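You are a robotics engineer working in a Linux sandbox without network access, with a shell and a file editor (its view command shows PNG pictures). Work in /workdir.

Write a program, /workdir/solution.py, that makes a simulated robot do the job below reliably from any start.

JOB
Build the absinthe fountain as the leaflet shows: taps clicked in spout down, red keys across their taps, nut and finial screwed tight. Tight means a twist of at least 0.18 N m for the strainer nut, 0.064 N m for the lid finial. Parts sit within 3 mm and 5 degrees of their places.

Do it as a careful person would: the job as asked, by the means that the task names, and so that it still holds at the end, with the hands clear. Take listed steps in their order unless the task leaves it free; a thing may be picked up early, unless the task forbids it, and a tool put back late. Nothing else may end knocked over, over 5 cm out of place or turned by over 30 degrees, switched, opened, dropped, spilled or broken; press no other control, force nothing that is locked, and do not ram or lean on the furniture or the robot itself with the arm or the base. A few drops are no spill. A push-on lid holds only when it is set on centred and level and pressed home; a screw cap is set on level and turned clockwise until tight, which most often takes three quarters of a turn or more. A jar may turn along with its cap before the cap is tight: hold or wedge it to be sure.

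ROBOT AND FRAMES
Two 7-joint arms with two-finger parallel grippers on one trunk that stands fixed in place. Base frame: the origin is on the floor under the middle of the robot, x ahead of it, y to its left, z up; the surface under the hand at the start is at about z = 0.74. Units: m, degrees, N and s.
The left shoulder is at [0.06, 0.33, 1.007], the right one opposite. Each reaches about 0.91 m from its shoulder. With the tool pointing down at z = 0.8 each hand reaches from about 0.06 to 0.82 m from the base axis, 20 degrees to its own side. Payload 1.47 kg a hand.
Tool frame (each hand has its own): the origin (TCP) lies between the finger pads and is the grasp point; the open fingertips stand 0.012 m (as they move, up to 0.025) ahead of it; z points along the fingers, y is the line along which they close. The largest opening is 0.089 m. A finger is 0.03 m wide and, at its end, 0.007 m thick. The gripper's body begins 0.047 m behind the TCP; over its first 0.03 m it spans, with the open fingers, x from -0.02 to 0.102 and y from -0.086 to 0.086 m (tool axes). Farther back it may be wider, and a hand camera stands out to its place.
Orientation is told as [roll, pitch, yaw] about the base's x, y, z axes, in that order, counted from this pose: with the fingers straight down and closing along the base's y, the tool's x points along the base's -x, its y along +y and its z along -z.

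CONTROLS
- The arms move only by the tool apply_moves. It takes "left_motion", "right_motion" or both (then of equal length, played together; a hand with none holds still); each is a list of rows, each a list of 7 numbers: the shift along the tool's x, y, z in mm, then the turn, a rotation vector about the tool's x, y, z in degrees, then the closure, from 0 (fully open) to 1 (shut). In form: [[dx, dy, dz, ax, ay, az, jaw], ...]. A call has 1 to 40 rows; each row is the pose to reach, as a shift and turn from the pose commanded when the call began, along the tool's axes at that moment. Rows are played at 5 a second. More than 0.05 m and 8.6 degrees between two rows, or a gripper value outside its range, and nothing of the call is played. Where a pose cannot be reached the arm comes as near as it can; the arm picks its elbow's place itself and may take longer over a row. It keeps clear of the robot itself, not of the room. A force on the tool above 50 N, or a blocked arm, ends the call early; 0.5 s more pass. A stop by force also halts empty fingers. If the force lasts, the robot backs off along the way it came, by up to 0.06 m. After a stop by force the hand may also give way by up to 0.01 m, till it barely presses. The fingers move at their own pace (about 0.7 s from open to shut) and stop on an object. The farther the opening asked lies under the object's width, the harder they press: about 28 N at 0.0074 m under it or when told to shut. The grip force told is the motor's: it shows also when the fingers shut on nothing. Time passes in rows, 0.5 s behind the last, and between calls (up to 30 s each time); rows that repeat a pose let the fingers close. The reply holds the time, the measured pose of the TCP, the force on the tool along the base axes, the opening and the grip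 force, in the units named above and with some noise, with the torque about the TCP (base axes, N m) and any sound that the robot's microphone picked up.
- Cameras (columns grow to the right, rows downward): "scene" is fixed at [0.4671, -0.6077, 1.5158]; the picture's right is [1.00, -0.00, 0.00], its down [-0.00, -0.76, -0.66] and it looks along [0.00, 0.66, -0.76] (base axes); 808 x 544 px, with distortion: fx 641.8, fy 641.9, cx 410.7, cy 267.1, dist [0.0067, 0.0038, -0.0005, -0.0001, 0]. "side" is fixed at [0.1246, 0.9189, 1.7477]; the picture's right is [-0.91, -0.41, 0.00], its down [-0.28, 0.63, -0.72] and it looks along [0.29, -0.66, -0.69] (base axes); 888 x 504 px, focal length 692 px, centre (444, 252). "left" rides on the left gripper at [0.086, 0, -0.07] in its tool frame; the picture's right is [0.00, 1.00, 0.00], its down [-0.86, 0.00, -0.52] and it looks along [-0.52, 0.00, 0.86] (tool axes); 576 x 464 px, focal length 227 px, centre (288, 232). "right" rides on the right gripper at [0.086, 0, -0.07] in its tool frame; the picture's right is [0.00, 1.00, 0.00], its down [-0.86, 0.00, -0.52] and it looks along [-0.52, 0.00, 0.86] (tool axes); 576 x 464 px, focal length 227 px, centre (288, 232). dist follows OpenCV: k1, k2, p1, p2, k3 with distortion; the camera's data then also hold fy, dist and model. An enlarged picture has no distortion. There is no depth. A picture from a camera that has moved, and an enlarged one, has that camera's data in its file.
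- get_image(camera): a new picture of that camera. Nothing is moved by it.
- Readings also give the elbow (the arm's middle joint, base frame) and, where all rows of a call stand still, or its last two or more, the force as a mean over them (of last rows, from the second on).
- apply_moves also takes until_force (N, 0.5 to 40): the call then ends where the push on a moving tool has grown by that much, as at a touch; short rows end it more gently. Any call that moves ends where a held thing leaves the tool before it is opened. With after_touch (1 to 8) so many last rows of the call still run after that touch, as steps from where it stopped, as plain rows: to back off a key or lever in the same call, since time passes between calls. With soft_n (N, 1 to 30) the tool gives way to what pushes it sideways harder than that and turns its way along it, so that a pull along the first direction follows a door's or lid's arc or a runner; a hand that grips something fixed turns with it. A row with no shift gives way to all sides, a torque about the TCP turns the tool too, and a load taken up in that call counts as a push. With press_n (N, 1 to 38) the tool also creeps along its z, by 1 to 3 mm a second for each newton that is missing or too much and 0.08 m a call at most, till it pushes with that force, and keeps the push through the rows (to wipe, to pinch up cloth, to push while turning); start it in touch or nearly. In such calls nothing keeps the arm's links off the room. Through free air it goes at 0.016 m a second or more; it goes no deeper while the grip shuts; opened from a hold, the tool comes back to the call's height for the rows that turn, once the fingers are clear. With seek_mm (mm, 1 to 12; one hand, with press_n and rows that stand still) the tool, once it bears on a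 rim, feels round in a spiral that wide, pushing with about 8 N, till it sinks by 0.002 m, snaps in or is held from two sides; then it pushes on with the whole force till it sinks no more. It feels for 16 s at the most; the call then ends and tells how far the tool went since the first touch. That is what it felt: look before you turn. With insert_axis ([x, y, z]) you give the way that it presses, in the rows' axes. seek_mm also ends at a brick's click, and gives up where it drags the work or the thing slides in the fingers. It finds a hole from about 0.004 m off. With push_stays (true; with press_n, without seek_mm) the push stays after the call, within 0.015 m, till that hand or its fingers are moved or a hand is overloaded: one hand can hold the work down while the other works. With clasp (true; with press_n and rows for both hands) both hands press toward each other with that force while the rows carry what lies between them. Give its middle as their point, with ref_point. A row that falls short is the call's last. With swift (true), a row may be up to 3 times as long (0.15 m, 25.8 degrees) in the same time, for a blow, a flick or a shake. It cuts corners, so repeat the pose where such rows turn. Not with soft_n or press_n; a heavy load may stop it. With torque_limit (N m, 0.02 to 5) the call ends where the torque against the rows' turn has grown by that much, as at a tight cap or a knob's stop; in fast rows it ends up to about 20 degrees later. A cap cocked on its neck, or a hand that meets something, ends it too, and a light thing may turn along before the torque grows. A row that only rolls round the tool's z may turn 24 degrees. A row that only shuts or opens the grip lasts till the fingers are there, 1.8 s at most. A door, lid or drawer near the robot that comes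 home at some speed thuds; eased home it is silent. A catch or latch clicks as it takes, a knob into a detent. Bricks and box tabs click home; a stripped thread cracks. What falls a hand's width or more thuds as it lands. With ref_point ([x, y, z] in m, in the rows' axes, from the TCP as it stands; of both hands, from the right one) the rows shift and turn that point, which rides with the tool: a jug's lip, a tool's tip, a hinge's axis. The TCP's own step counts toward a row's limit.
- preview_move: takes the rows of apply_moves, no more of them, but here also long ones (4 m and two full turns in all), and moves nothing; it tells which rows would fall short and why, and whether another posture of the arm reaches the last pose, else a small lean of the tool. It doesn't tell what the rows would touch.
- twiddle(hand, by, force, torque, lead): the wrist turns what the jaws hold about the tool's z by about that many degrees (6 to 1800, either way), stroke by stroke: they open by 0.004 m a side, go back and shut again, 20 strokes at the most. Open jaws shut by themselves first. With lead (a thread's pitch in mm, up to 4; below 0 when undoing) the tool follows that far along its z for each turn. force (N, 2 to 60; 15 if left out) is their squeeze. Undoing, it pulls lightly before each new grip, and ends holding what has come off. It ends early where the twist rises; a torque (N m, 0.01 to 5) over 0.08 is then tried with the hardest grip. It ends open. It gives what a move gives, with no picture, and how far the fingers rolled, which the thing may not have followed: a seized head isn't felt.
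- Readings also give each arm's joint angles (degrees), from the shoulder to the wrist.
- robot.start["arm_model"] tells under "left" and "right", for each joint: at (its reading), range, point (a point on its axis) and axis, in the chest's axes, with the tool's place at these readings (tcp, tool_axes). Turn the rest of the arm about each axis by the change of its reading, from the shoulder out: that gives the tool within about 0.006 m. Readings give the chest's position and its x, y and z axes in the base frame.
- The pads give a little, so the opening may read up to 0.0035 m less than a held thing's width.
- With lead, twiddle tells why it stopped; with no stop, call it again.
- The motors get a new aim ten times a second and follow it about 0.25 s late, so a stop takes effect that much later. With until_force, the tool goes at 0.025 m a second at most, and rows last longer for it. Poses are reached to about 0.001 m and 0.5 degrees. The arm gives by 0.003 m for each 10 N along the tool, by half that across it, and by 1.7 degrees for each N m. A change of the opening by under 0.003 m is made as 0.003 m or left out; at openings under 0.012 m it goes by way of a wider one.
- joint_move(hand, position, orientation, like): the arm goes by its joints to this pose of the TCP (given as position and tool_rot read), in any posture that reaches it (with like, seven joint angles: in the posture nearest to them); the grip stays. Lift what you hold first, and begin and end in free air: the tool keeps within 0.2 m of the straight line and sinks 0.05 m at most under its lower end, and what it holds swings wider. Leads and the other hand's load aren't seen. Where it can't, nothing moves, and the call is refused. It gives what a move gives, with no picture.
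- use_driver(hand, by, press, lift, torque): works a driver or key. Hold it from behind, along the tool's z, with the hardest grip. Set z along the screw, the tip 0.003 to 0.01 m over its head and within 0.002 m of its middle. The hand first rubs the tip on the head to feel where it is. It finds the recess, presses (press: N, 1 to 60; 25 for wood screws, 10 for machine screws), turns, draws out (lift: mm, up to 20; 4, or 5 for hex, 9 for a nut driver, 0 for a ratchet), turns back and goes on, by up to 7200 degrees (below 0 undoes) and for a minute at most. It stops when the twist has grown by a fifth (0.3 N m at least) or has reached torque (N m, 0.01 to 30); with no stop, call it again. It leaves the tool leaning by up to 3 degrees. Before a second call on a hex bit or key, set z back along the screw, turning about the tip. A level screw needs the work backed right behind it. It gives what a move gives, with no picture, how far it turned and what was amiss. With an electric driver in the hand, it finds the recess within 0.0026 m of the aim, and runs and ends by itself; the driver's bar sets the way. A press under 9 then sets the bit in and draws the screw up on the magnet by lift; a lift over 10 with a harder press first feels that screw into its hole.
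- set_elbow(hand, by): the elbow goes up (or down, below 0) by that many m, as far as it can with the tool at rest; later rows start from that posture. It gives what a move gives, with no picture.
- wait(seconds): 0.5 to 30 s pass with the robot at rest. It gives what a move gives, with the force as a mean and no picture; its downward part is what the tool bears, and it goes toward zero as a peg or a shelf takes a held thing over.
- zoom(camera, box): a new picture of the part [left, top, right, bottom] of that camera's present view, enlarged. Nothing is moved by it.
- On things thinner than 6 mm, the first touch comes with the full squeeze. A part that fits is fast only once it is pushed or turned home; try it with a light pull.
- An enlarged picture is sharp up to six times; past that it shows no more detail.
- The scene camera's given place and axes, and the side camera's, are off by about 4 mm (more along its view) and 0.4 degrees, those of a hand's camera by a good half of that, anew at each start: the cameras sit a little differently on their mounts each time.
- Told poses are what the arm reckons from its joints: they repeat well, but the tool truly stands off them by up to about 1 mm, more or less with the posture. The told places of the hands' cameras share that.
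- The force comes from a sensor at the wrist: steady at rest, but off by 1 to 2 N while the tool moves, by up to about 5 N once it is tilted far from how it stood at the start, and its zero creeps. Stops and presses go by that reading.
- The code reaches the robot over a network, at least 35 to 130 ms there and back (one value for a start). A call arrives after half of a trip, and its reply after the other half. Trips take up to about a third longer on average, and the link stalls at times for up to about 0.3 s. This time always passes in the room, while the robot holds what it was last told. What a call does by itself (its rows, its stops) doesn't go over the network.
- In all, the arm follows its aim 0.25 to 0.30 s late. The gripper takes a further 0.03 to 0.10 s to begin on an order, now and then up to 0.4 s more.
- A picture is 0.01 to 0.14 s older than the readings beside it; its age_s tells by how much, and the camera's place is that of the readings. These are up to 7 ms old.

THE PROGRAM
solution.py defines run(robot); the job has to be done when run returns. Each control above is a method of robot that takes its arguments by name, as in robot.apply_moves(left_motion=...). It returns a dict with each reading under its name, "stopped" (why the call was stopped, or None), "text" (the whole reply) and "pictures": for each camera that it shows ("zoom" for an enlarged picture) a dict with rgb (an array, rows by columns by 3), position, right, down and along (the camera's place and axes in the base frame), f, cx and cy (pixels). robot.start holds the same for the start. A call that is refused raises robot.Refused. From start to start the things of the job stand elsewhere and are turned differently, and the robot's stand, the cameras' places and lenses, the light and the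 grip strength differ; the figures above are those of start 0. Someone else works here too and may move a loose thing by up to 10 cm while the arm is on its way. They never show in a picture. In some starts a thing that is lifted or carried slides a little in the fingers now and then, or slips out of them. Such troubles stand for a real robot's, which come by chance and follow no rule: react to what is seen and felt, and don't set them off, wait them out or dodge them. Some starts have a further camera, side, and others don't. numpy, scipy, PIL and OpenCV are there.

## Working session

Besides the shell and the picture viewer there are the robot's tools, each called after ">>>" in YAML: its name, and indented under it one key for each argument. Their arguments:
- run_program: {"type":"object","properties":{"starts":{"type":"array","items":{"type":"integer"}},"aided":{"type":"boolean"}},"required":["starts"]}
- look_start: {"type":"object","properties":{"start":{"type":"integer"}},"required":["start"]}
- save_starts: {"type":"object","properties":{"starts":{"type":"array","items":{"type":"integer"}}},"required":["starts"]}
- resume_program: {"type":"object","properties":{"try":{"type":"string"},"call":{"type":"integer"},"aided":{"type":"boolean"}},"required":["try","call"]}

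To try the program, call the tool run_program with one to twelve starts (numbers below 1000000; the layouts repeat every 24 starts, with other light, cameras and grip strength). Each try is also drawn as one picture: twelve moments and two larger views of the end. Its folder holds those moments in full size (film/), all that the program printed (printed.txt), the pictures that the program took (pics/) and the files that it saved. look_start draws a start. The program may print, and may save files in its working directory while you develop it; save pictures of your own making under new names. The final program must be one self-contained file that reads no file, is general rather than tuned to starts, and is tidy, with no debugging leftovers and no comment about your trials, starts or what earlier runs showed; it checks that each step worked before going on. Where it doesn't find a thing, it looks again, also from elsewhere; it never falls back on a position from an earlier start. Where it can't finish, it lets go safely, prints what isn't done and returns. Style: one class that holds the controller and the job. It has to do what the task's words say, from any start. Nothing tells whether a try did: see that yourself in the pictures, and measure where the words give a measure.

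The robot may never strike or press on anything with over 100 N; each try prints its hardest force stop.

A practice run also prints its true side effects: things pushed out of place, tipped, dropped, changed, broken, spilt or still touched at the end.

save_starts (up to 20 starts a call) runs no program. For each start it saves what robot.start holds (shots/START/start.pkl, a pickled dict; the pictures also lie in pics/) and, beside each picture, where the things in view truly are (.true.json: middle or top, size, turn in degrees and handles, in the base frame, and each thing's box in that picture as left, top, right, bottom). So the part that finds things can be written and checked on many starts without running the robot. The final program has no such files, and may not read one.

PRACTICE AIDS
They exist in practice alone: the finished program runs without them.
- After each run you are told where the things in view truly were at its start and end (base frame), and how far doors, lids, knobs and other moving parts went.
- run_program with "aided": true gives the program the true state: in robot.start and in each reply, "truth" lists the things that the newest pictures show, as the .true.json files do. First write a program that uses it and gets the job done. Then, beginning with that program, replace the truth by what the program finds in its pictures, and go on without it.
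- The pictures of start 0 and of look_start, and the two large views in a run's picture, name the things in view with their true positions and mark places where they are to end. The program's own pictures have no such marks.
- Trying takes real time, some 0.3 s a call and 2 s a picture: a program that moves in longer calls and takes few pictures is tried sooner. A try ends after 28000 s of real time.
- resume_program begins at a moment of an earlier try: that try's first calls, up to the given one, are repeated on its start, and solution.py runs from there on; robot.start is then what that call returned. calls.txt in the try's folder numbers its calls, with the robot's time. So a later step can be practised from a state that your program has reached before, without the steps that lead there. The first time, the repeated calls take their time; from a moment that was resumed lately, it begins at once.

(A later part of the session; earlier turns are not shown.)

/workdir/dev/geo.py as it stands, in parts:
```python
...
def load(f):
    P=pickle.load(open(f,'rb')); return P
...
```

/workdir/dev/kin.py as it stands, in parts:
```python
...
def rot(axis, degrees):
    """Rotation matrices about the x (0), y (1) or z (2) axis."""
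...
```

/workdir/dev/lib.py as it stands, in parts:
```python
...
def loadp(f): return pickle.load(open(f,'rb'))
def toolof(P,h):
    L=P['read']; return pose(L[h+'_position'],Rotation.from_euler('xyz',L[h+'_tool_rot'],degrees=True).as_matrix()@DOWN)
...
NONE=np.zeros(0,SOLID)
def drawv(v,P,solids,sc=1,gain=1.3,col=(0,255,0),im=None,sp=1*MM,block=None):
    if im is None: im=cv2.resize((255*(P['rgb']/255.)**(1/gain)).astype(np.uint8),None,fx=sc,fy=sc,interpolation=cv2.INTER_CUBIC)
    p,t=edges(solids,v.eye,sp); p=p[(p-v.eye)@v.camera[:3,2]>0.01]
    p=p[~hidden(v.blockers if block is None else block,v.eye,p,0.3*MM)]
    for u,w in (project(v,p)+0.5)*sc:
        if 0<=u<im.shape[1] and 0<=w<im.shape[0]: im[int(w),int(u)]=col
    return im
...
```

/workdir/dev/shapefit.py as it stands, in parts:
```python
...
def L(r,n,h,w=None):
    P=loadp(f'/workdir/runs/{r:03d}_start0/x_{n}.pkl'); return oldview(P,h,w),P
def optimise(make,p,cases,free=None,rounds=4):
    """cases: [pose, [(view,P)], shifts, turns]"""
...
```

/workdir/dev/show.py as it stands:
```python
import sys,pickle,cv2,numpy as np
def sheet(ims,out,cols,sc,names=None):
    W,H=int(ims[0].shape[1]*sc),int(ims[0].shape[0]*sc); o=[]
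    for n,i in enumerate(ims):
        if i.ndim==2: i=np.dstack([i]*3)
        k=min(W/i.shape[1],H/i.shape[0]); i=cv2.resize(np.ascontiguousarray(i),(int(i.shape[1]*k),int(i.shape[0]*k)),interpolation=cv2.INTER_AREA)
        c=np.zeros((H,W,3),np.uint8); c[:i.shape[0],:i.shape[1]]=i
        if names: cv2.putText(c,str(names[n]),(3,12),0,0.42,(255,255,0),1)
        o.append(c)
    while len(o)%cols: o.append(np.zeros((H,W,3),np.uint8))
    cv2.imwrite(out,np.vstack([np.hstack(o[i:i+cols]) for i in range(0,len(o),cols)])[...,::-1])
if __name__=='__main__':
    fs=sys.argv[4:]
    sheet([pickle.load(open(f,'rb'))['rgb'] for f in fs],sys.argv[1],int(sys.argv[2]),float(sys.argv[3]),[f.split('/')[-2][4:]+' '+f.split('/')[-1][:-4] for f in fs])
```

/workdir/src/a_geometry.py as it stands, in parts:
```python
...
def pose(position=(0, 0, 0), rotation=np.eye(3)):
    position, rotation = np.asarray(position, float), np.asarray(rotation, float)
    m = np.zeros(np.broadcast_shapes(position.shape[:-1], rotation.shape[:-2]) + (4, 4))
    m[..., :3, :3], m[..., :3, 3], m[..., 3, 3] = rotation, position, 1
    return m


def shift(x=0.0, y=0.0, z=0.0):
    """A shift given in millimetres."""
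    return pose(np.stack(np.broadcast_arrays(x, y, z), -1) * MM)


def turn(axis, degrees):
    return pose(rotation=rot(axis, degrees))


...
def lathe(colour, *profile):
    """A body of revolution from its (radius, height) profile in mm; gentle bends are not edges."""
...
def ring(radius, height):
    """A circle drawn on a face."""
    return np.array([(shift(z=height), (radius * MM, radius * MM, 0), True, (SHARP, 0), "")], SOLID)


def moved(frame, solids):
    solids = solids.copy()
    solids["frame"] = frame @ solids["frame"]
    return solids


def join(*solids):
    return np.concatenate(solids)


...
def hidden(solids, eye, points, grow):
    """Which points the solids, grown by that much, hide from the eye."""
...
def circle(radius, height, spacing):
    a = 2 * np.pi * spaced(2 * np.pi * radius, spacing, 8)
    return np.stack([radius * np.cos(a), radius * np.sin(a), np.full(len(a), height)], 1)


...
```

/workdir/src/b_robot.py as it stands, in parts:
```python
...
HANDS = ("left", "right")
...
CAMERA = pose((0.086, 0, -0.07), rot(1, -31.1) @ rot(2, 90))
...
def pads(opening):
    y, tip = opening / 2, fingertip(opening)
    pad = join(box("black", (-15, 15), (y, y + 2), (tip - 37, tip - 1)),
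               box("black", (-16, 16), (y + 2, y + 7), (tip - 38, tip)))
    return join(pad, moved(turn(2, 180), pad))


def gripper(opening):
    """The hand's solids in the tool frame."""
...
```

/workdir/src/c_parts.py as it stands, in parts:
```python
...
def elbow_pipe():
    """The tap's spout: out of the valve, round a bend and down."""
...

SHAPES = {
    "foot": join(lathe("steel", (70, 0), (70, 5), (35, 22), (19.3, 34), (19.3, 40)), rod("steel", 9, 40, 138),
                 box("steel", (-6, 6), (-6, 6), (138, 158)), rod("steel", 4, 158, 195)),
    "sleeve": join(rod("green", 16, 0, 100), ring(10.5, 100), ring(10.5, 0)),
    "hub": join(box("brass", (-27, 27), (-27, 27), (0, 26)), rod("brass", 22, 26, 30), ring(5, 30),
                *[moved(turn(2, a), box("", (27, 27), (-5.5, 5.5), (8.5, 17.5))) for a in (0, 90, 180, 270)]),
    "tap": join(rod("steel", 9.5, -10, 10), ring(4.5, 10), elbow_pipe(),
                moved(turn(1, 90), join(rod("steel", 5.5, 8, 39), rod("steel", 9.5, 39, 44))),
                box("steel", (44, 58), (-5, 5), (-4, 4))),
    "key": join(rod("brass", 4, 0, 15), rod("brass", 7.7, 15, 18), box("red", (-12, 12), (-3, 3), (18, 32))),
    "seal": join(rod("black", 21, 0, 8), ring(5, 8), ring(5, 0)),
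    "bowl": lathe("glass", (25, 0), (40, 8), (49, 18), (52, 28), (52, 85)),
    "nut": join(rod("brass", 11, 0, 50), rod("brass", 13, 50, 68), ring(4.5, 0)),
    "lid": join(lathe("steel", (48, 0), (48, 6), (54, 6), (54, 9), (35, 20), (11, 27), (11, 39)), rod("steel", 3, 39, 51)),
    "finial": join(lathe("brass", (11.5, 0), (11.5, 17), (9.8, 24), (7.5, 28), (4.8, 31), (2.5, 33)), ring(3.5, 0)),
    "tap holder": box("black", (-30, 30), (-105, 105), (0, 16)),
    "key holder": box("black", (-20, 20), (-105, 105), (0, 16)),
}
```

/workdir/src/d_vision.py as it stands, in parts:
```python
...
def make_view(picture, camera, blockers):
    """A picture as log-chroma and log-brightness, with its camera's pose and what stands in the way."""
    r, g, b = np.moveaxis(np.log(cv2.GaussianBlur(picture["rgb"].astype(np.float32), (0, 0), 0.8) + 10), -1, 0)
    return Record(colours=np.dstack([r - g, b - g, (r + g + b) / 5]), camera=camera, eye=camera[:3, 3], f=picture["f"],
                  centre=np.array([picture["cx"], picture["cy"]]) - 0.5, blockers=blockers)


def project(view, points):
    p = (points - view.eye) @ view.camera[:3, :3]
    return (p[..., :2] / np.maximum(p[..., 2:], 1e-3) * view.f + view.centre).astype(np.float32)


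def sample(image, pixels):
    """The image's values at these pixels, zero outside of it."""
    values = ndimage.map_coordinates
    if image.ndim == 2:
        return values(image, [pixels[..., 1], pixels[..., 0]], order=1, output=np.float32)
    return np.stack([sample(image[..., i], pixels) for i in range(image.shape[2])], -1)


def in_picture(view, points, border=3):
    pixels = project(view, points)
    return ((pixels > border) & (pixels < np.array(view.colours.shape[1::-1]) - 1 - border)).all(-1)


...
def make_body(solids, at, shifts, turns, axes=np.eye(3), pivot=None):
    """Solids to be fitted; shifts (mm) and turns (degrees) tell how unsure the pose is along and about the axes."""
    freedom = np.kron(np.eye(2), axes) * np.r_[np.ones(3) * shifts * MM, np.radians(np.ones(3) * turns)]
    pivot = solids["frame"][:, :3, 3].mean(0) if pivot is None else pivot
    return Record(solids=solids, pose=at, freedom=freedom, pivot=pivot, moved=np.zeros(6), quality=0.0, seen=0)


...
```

View /workdir/tmp/s1.png

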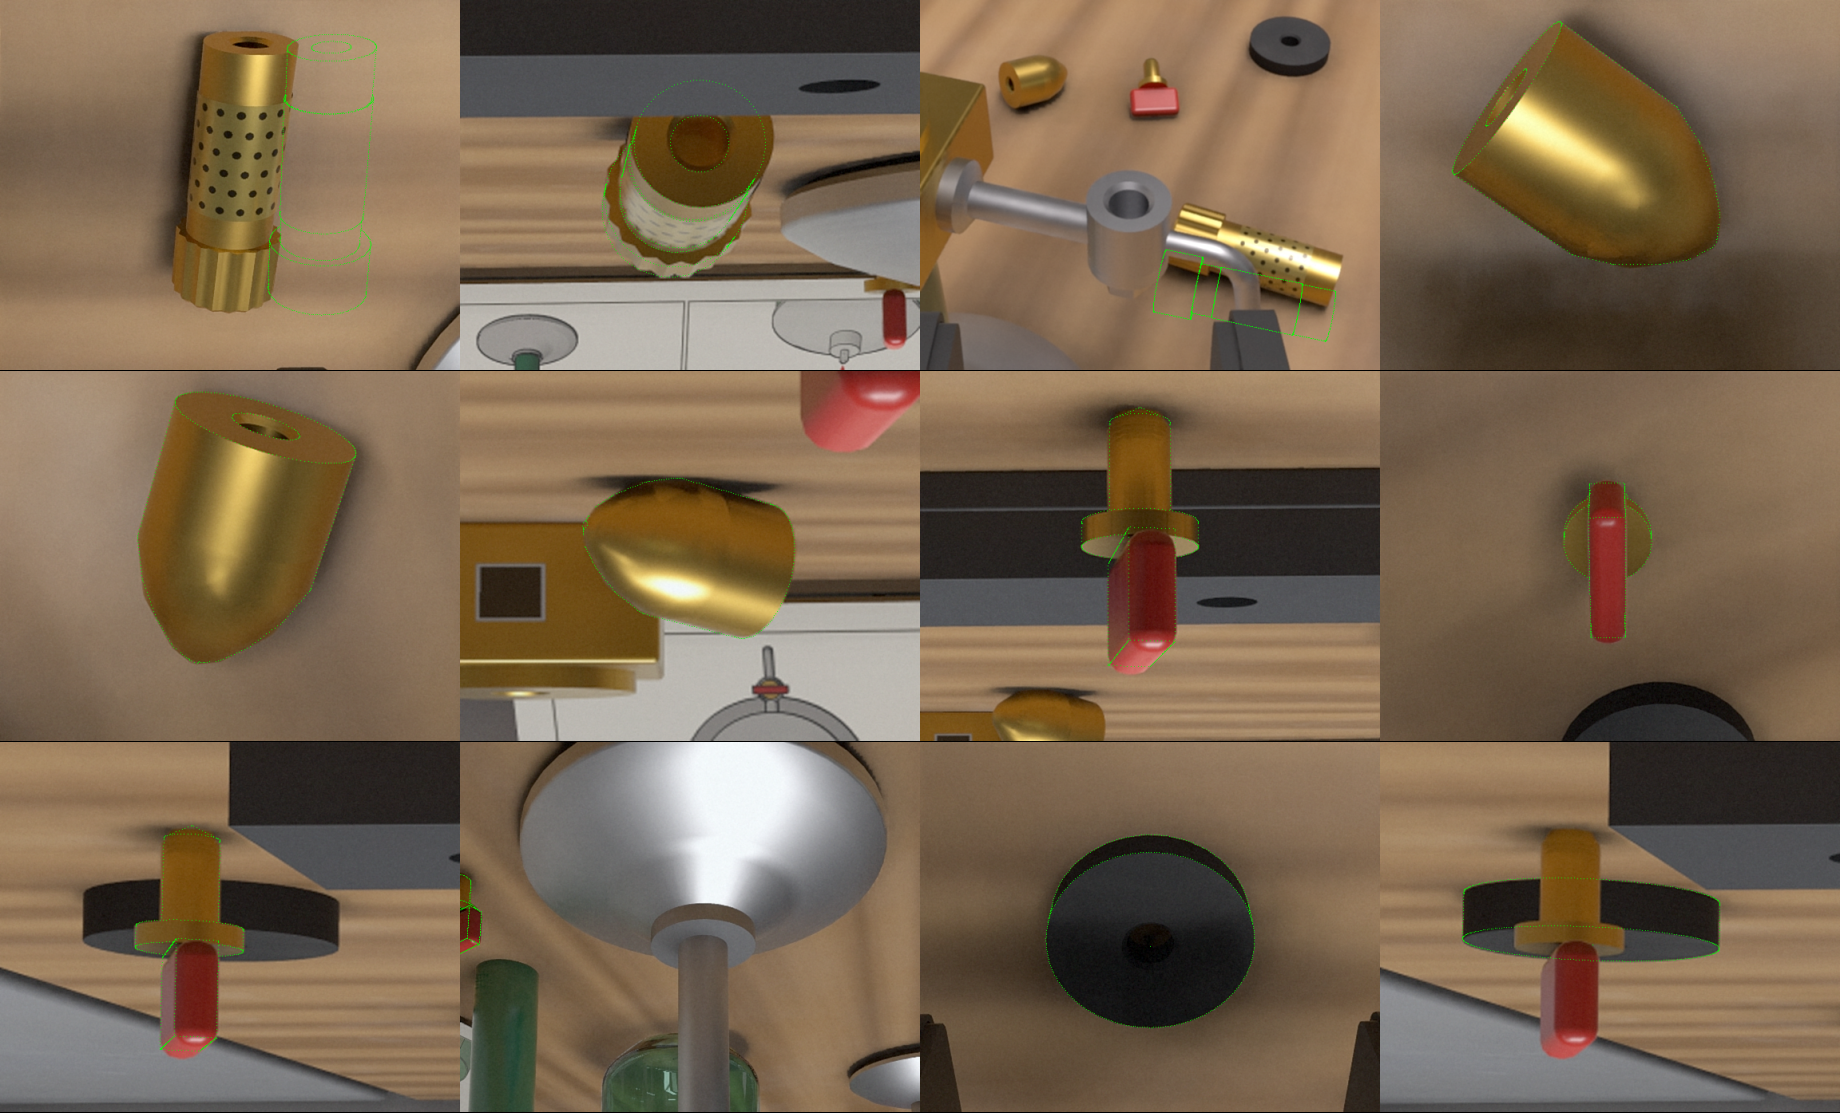

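```bash
cd /workdir; cat > dev/t.py <<'EOF'
from shapefit import *
allc=[]
def go(make,p,cases):
    print(make.__name__); p=optimise(make,p,cases,rounds=4)
    allc.extend(drawv(v,P,moved(pose(d)@c[0],make(**p)),sp=0.5*MM) for c in cases for (v,P),d in list(zip(c[1],c[4])))
    print(np.round(cases[0][0],4))
def nut(r,z1,R,z2,h,b0,b1,rb): return join(lathe("brass",(r,0),(r,b0),(rb,b0+3),(rb,b1),(r,b1+3),(r,z1)),rod("brass",R,z1,z2),ring(h,0))
T=pose([0.523,-0.092,0.752],rot(2,-3)@rot(1,88))@shift(z=-34)
go(nut,dict(r=10,z1=53,R=12.7,z2=68,h=4.3,b0=12,b1=44,rb=10.3),[[T,[L(20,'n0','right',88),L(19,'k8','left',88)],(2,3,.5),(1,1,4)],[pose([0.523,-0.067,0.752],rot(2,-3)@rot(1,88))@shift(z=-34),[L(5,'nut0','right')],(2,3,.5),(1,1,4)]])
def sleeve(R,r): return join(rod("green",R,0,100),ring(r,100))
go(sleeve,dict(R=16,r=10.5),[[pose([0.747,0.102,0.74]),[L(8,'sl0','left'),L(5,'stem5','right'),L(37,'sl1','left',88)],(2,2,.3),0]])
def hub(a,h,R,H,r,sy,s0,s1): return join(box("brass",(-a,a),(-a,a),(0,h)),rod("brass",R,h,H),ring(r,H),*[moved(turn(2,t),box("",(a,a),(-sy,sy),(s0,s1))) for t in (0,90,180,270)])
go(hub,dict(a=27,h=26,R=22,H=30,r=5,sy=5.5,s0=8.5,s1=17.5),[[pose([0.734,-0.205,0.74],rot(2,86)),[L(5,'hub0','right')],(2,2,.3),(0,0,2)],[pose([0.607,0.037,0.88]),[L(18,'a1','right',88),L(18,'a0','left',30)],(3,3,.5),(0,0,3)],[pose([0.621,0.04,0.88]),[L(16,'i1','right',88),L(16,'i0','left',6)],(3,3,.5),(0,0,3)]])
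sheet(allc,'/workdir/tmp/s1.png',4,.8)
EOF
time python3 dev/t.py | sed 's/np.float64//g' | grep -v '^[012] 0'
```

```text
nut
3 0.503 {'r': 10.8, 'z1': 51.9, 'R': 12.85, 'z2': 68, 'h': 4.9, 'b0': 11.7, 'b1': 43.5, 'rb': 11.25} [(0.62), (0.44)]
[[ 3.970e-02 -1.560e-02  9.991e-01  4.888e-01]
 [ 4.000e-04  9.999e-01  1.560e-02 -9.130e-02]
 [-9.992e-01 -2.000e-04  3.970e-02  7.504e-01]
 [ 0.000e+00  0.000e+00  0.000e+00  1.000e+00]]
sleeve
3 0.543 {'R': 15.35, 'r': 8.5} [(0.56)]
[[1.     0.     0.     0.7482]
 [0.     1.     0.     0.1025]
 [0.     0.     1.     0.74  ]
 [0.     0.     0.     1.    ]]
hub
3 0.619 {'a': 27, 'h': 26, 'R': 22, 'H': 30, 'r': 3.35, 'sy': 5.5, 's0': 9.1, 's1': 17.65} [(0.68), (0.66), (0.7)]
[[ 0.0848 -0.9964  0.      0.7373]
 [ 0.9964  0.0848  0.     -0.2065]
 [ 0.      0.      1.      0.7394]
 [ 0.      0.      0.      1.    ]]
real	0m7.350s
user	0m9.844s
sys	0m0.140s
```

View /workdir/tmp/s1.png

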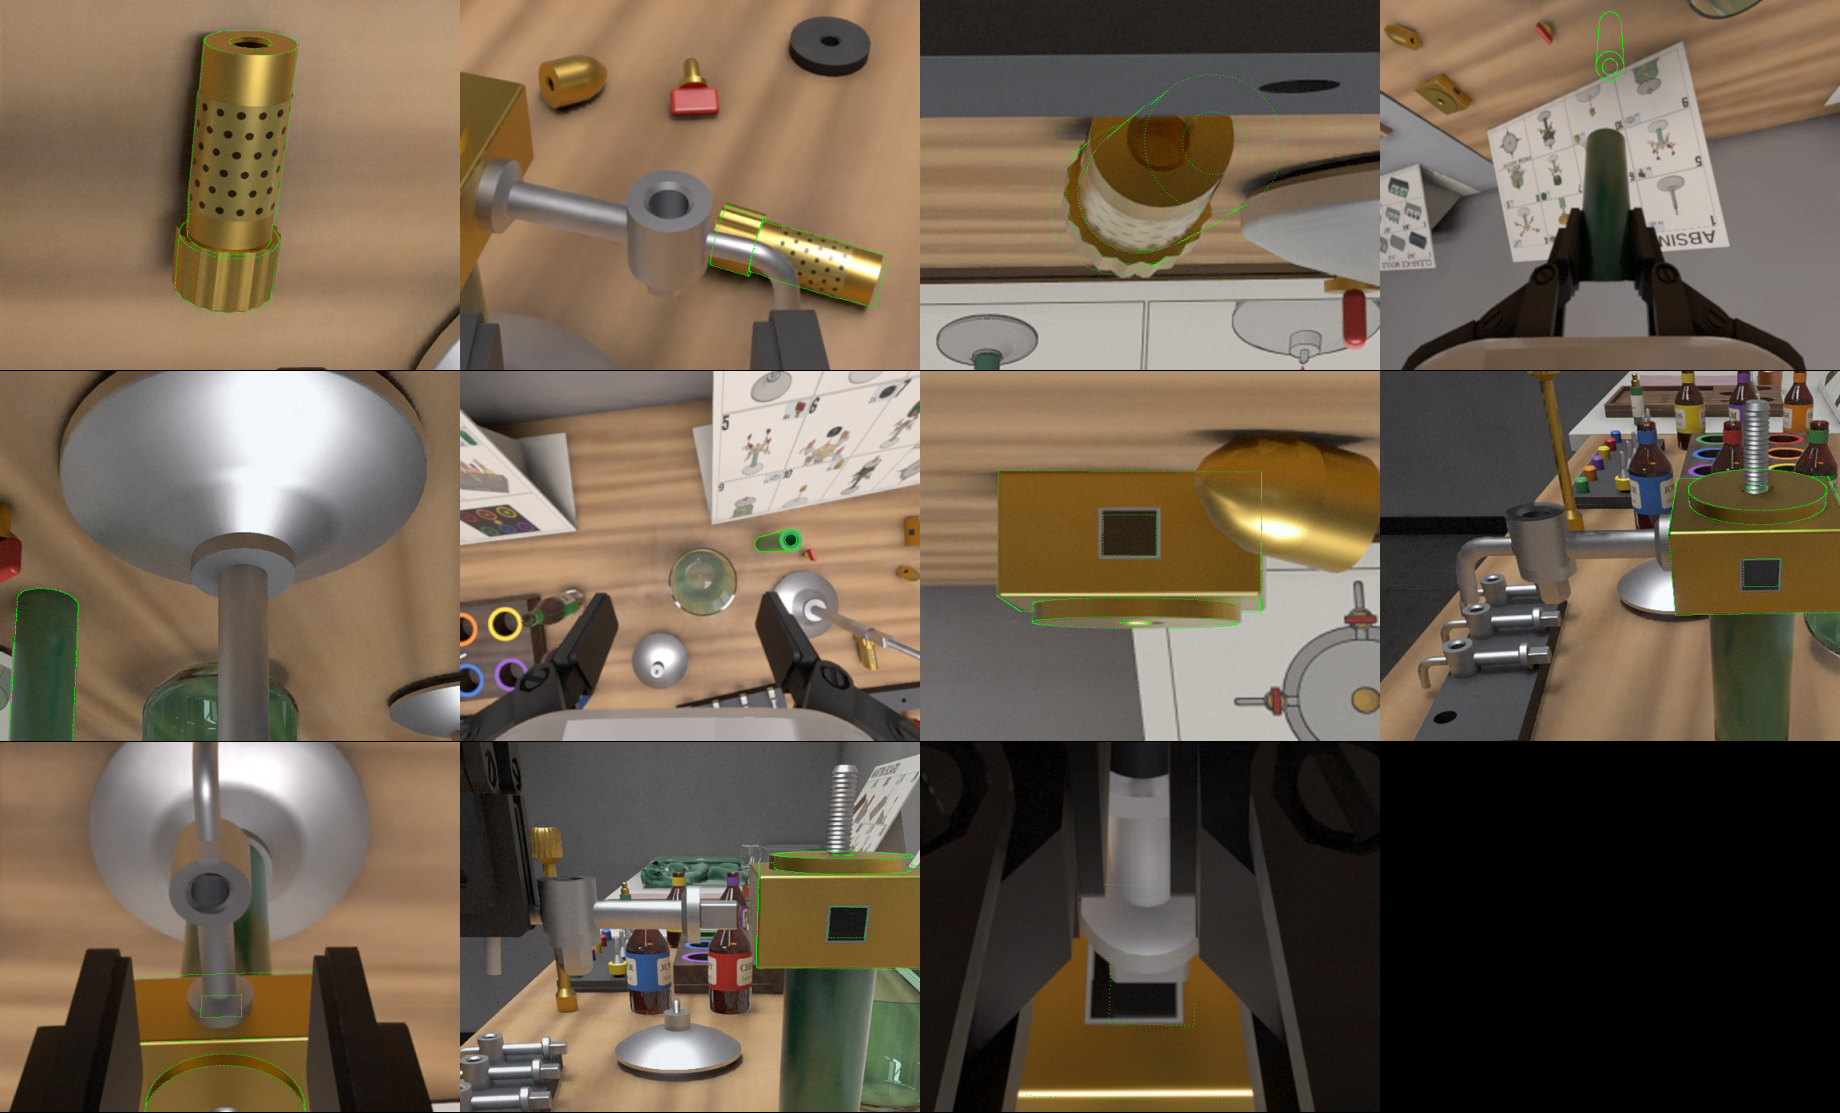

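```bash
cd /workdir; python3 - <<'EOF'
s=open('src/c_parts.py').read()
i=s.index('SHAPES = {')
s=s[:i]+'''SHAPES = {
    "foot": join(lathe("steel", (66.5, 0), (67, 6), (39.5, 21), (19, 34), (19, 40)), rod("steel", 9, 40, 139),
                 box("steel", (-6, 6), (-6, 6), (139, 158)), rod("steel", 3.7, 158, 194.5)),
    "sleeve": join(rod("green", 15.8, 0, 100), ring(9.5, 100), ring(9.5, 0)),
    "hub": join(box("brass", (-27, 27), (-27, 27), (0, 26)), rod("brass", 22, 26, 30), ring(5, 30),
                *[moved(turn(2, a), box("", (27, 27), (-5.5, 5.5), (8.5, 17.5))) for a in (0, 90, 180, 270)]),
    "tap": join(rod("steel", 9.5, -9, 11), ring(5.7, 11), rod("steel", 4.3, -18.7, -9), elbow_pipe(),
                moved(turn(1, 90), join(rod("steel", 4.5, 8, 39), rod("steel", 9, 39, 43))),
                box("steel", (43, 56), (-4.7, 4.7), (-4, 4))),
    "key": join(lathe("brass", (2.8, 0), (3.9, 2.5), (3.9, 15)), rod("brass", 7.4, 15, 18),
                box("red", (-11.3, 11.3), (-2.8, 2.8), (18, 31.6))),
    "seal": join(rod("black", 21, 0, 8), ring(4.7, 8), ring(4.7, 0)),
    "bowl": join(lathe("glass", (27.3, 0), (40.2, 9), (48, 17.2), (51.3, 25), (52, 31), (52, 85)), ring(49, 85)),
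    "nut": join(rod("brass", 11, 0, 52), rod("brass", 12.8, 52, 68), ring(4.9, 0)),
    "lid": join(lathe("steel", (48, 0), (48, 6), (54, 6), (54, 9), (40, 18), (24, 23.2), (11, 26), (11, 39)),
                rod("steel", 2.7, 39, 50.5)),
    "finial": join(lathe("brass", (11.5, 0), (11.5, 18), (9.7, 23), (6.5, 28), (3.8, 31), (0.7, 33)), ring(4.3, 0)),
    "tap holder": box("black", (-30, 30), (-105, 105), (0, 16)),
    "key holder": box("black", (-20, 20), (-105, 105), (0, 16)),
}
'''
open('src/c_parts.py','w').write(s)
EOF
cat >> dev/lib.py <<'EOF'
NAMES={'stem sleeve':'sleeve','tap hub':'hub','tap key':'key','bowl seal':'seal','fountain bowl':'bowl','fountain lid':'lid','drip tap':'tap','strainer nut':'nut','lid finial':'finial','tap holder':'tap holder','key holder':'key holder'}
def truth(s): return [t for t in json.load(open(f'/workdir/shots/{s}/pics/000_scene.true.json'))['things'] if t['name'] in NAMES]
def survey(s,run=37):
    out=[]
    for h in HANDS:
        Ps=[loadp(f'/workdir/runs/{run:03d}_start{s}/x_f{h[0]}{i}.pkl') for i in (0,1)]
        b=make_body(pads(88.7),np.eye(4),2.5,0); fit([make_view(P,CAMERA,NONE) for P in Ps],[b],0)
        for i in range(3):
            P=loadp(f'/workdir/runs/{run:03d}_start{s}/x_s{h[0]}{i}.pkl'); T=toolof(P,h)
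            out.append((make_view(P,T@np.linalg.inv(b.pose)@CAMERA,moved(T,gripper(88.7)[:12])),P))
    return out
EOF
cat > dev/t.py <<'EOF'
from lib import *
im=np.zeros((900,1200,3),np.uint8); im2=np.zeros((900,600,3),np.uint8)
col={'sleeve':(0,255,0),'hub':(255,200,0),'key':(255,0,0),'seal':(90,90,255),'bowl':(0,160,160),'lid':(255,255,255),'nut':(255,255,120),'finial':(255,150,0),'wood':(150,80,40),'tap':(255,0,255)}
rng=np.random.default_rng(0)
for s in range(8):
    for v,P in survey(s):
        c=v.colours; m=(c[...,0]>0.12)&(c[...,0]<0.6)&(c[...,1]<-0.1)&(c[...,1]>-0.7)&(c[...,2]>2.3); w=np.median(c[m],0); print(s,np.round(w,2),end='; ')
        D={'wood':c[m][rng.integers(0,m.sum(),500)]}
        for t in truth(s):
            k=NAMES[t['name']]
            if 'holder' in k: continue
            r={'sleeve':(10,10,40),'hub':(18,18,10),'key':(1,1,1),'seal':(13,13,1),'bowl':(30,30,30),'lid':(30,30,1),'nut':(7,7,5),'finial':(6,6,5),'tap':(2,2,2)}[k]
            p=np.array(t['centre'])+rng.uniform(-1,1,(60,3))*r*MM+Z*{'key':.01,'lid':-.01,'tap':.004}.get(k,0)
            p=p[in_picture(v,p)&~hidden(v.blockers,v.eye,p,.003)]
            D[k]=np.vstack([D.get(k,np.zeros((0,3))),sample(c,project(v,p))])
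        for k,d in D.items():
            for a,b,l in d-w:
                cv2.circle(im,(int(500+a*400),int(350-b*400)),0,col[k],-1)
                if k in('seal','lid','tap','wood','sleeve','bowl'): cv2.circle(im2,(int(400+a*300),int(350-l*400)),0,col[k],-1)
    print()
for g in np.arange(-1,1.6,.25):
    cv2.putText(im,f'{g}',(int(500+g*400),12),0,.4,(0,255,255)); cv2.putText(im,f'{g}',(0,int(350-g*400)),0,.4,(0,255,255)); cv2.putText(im2,f'{g}',(0,int(350-g*400)),0,.4,(0,255,255)); cv2.putText(im2,f'{g}',(int(400+g*300),12),0,.35,(0,255,255))
    im[::4,int(500+g*400)]=70; im[np.clip(int(350-g*400),0,899),::4]=70
cv2.imwrite('/workdir/tmp/s1.png',np.hstack([im,im2])[...,::-1])
EOF
python3 dev/t.py
```

```text
0 [ 0.28 -0.31  2.88]; 0 [ 0.27 -0.3   2.89]; 0 [ 0.27 -0.3   2.83]; 0 [ 0.24 -0.3   2.84]; 0 [ 0.23 -0.28  2.82]; 0 [ 0.24 -0.3   2.8 ]; 
1 [ 0.26 -0.31  2.79]; 1 [ 0.26 -0.31  2.74]; 1 [ 0.27 -0.33  2.78]; 1 [ 0.16 -0.27  2.71]; 1 [ 0.15 -0.25  2.69]; 1 [ 0.16 -0.28  2.72]; 
2 [ 0.29 -0.35  2.99]; 2 [ 0.29 -0.34  2.97]; 2 [ 0.3  -0.36  2.99]; 2 [ 0.33 -0.37  2.86]; 2 [ 0.33 -0.34  2.86]; 2 [ 0.34 -0.38  2.83]; 
3 [ 0.3  -0.32  2.79]; 3 [ 0.29 -0.31  2.8 ]; 3 [ 0.29 -0.32  2.83]; 3 [ 0.24 -0.32  2.77]; 3 [ 0.24 -0.3   2.7 ]; 3 [ 0.25 -0.33  2.77]; 
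4 [ 0.24 -0.28  2.84]; 4 [ 0.24 -0.27  2.78]; 4 [ 0.24 -0.27  2.78]; 4 [ 0.31 -0.31  2.62]; 4 [ 0.31 -0.3   2.61]; 4 [ 0.31 -0.32  2.62]; 
5 [ 0.2  -0.27  2.87]; 5 [ 0.2  -0.25  2.85]; 5 [ 0.2  -0.27  2.89]; 5 [ 0.23 -0.29  2.87]; 5 [ 0.24 -0.28  2.81]; 5 [ 0.24 -0.3   2.9 ]; 
6 [ 0.29 -0.3   2.8 ]; 6 [ 0.28 -0.29  2.86]; 6 [ 0.29 -0.3   2.84]; 6 [ 0.26 -0.29  2.82]; 6 [ 0.26 -0.28  2.75]; 6 [ 0.27 -0.3   2.76]; 
7 [ 0.27 -0.29  2.85]; 7 [ 0.27 -0.28  2.81]; 7 [ 0.27 -0.28  2.81]; 7 [ 0.29 -0.28  2.9 ]; 7 [ 0.28 -0.27  2.89]; 7 [ 0.29 -0.29  2.9 ]; 
```

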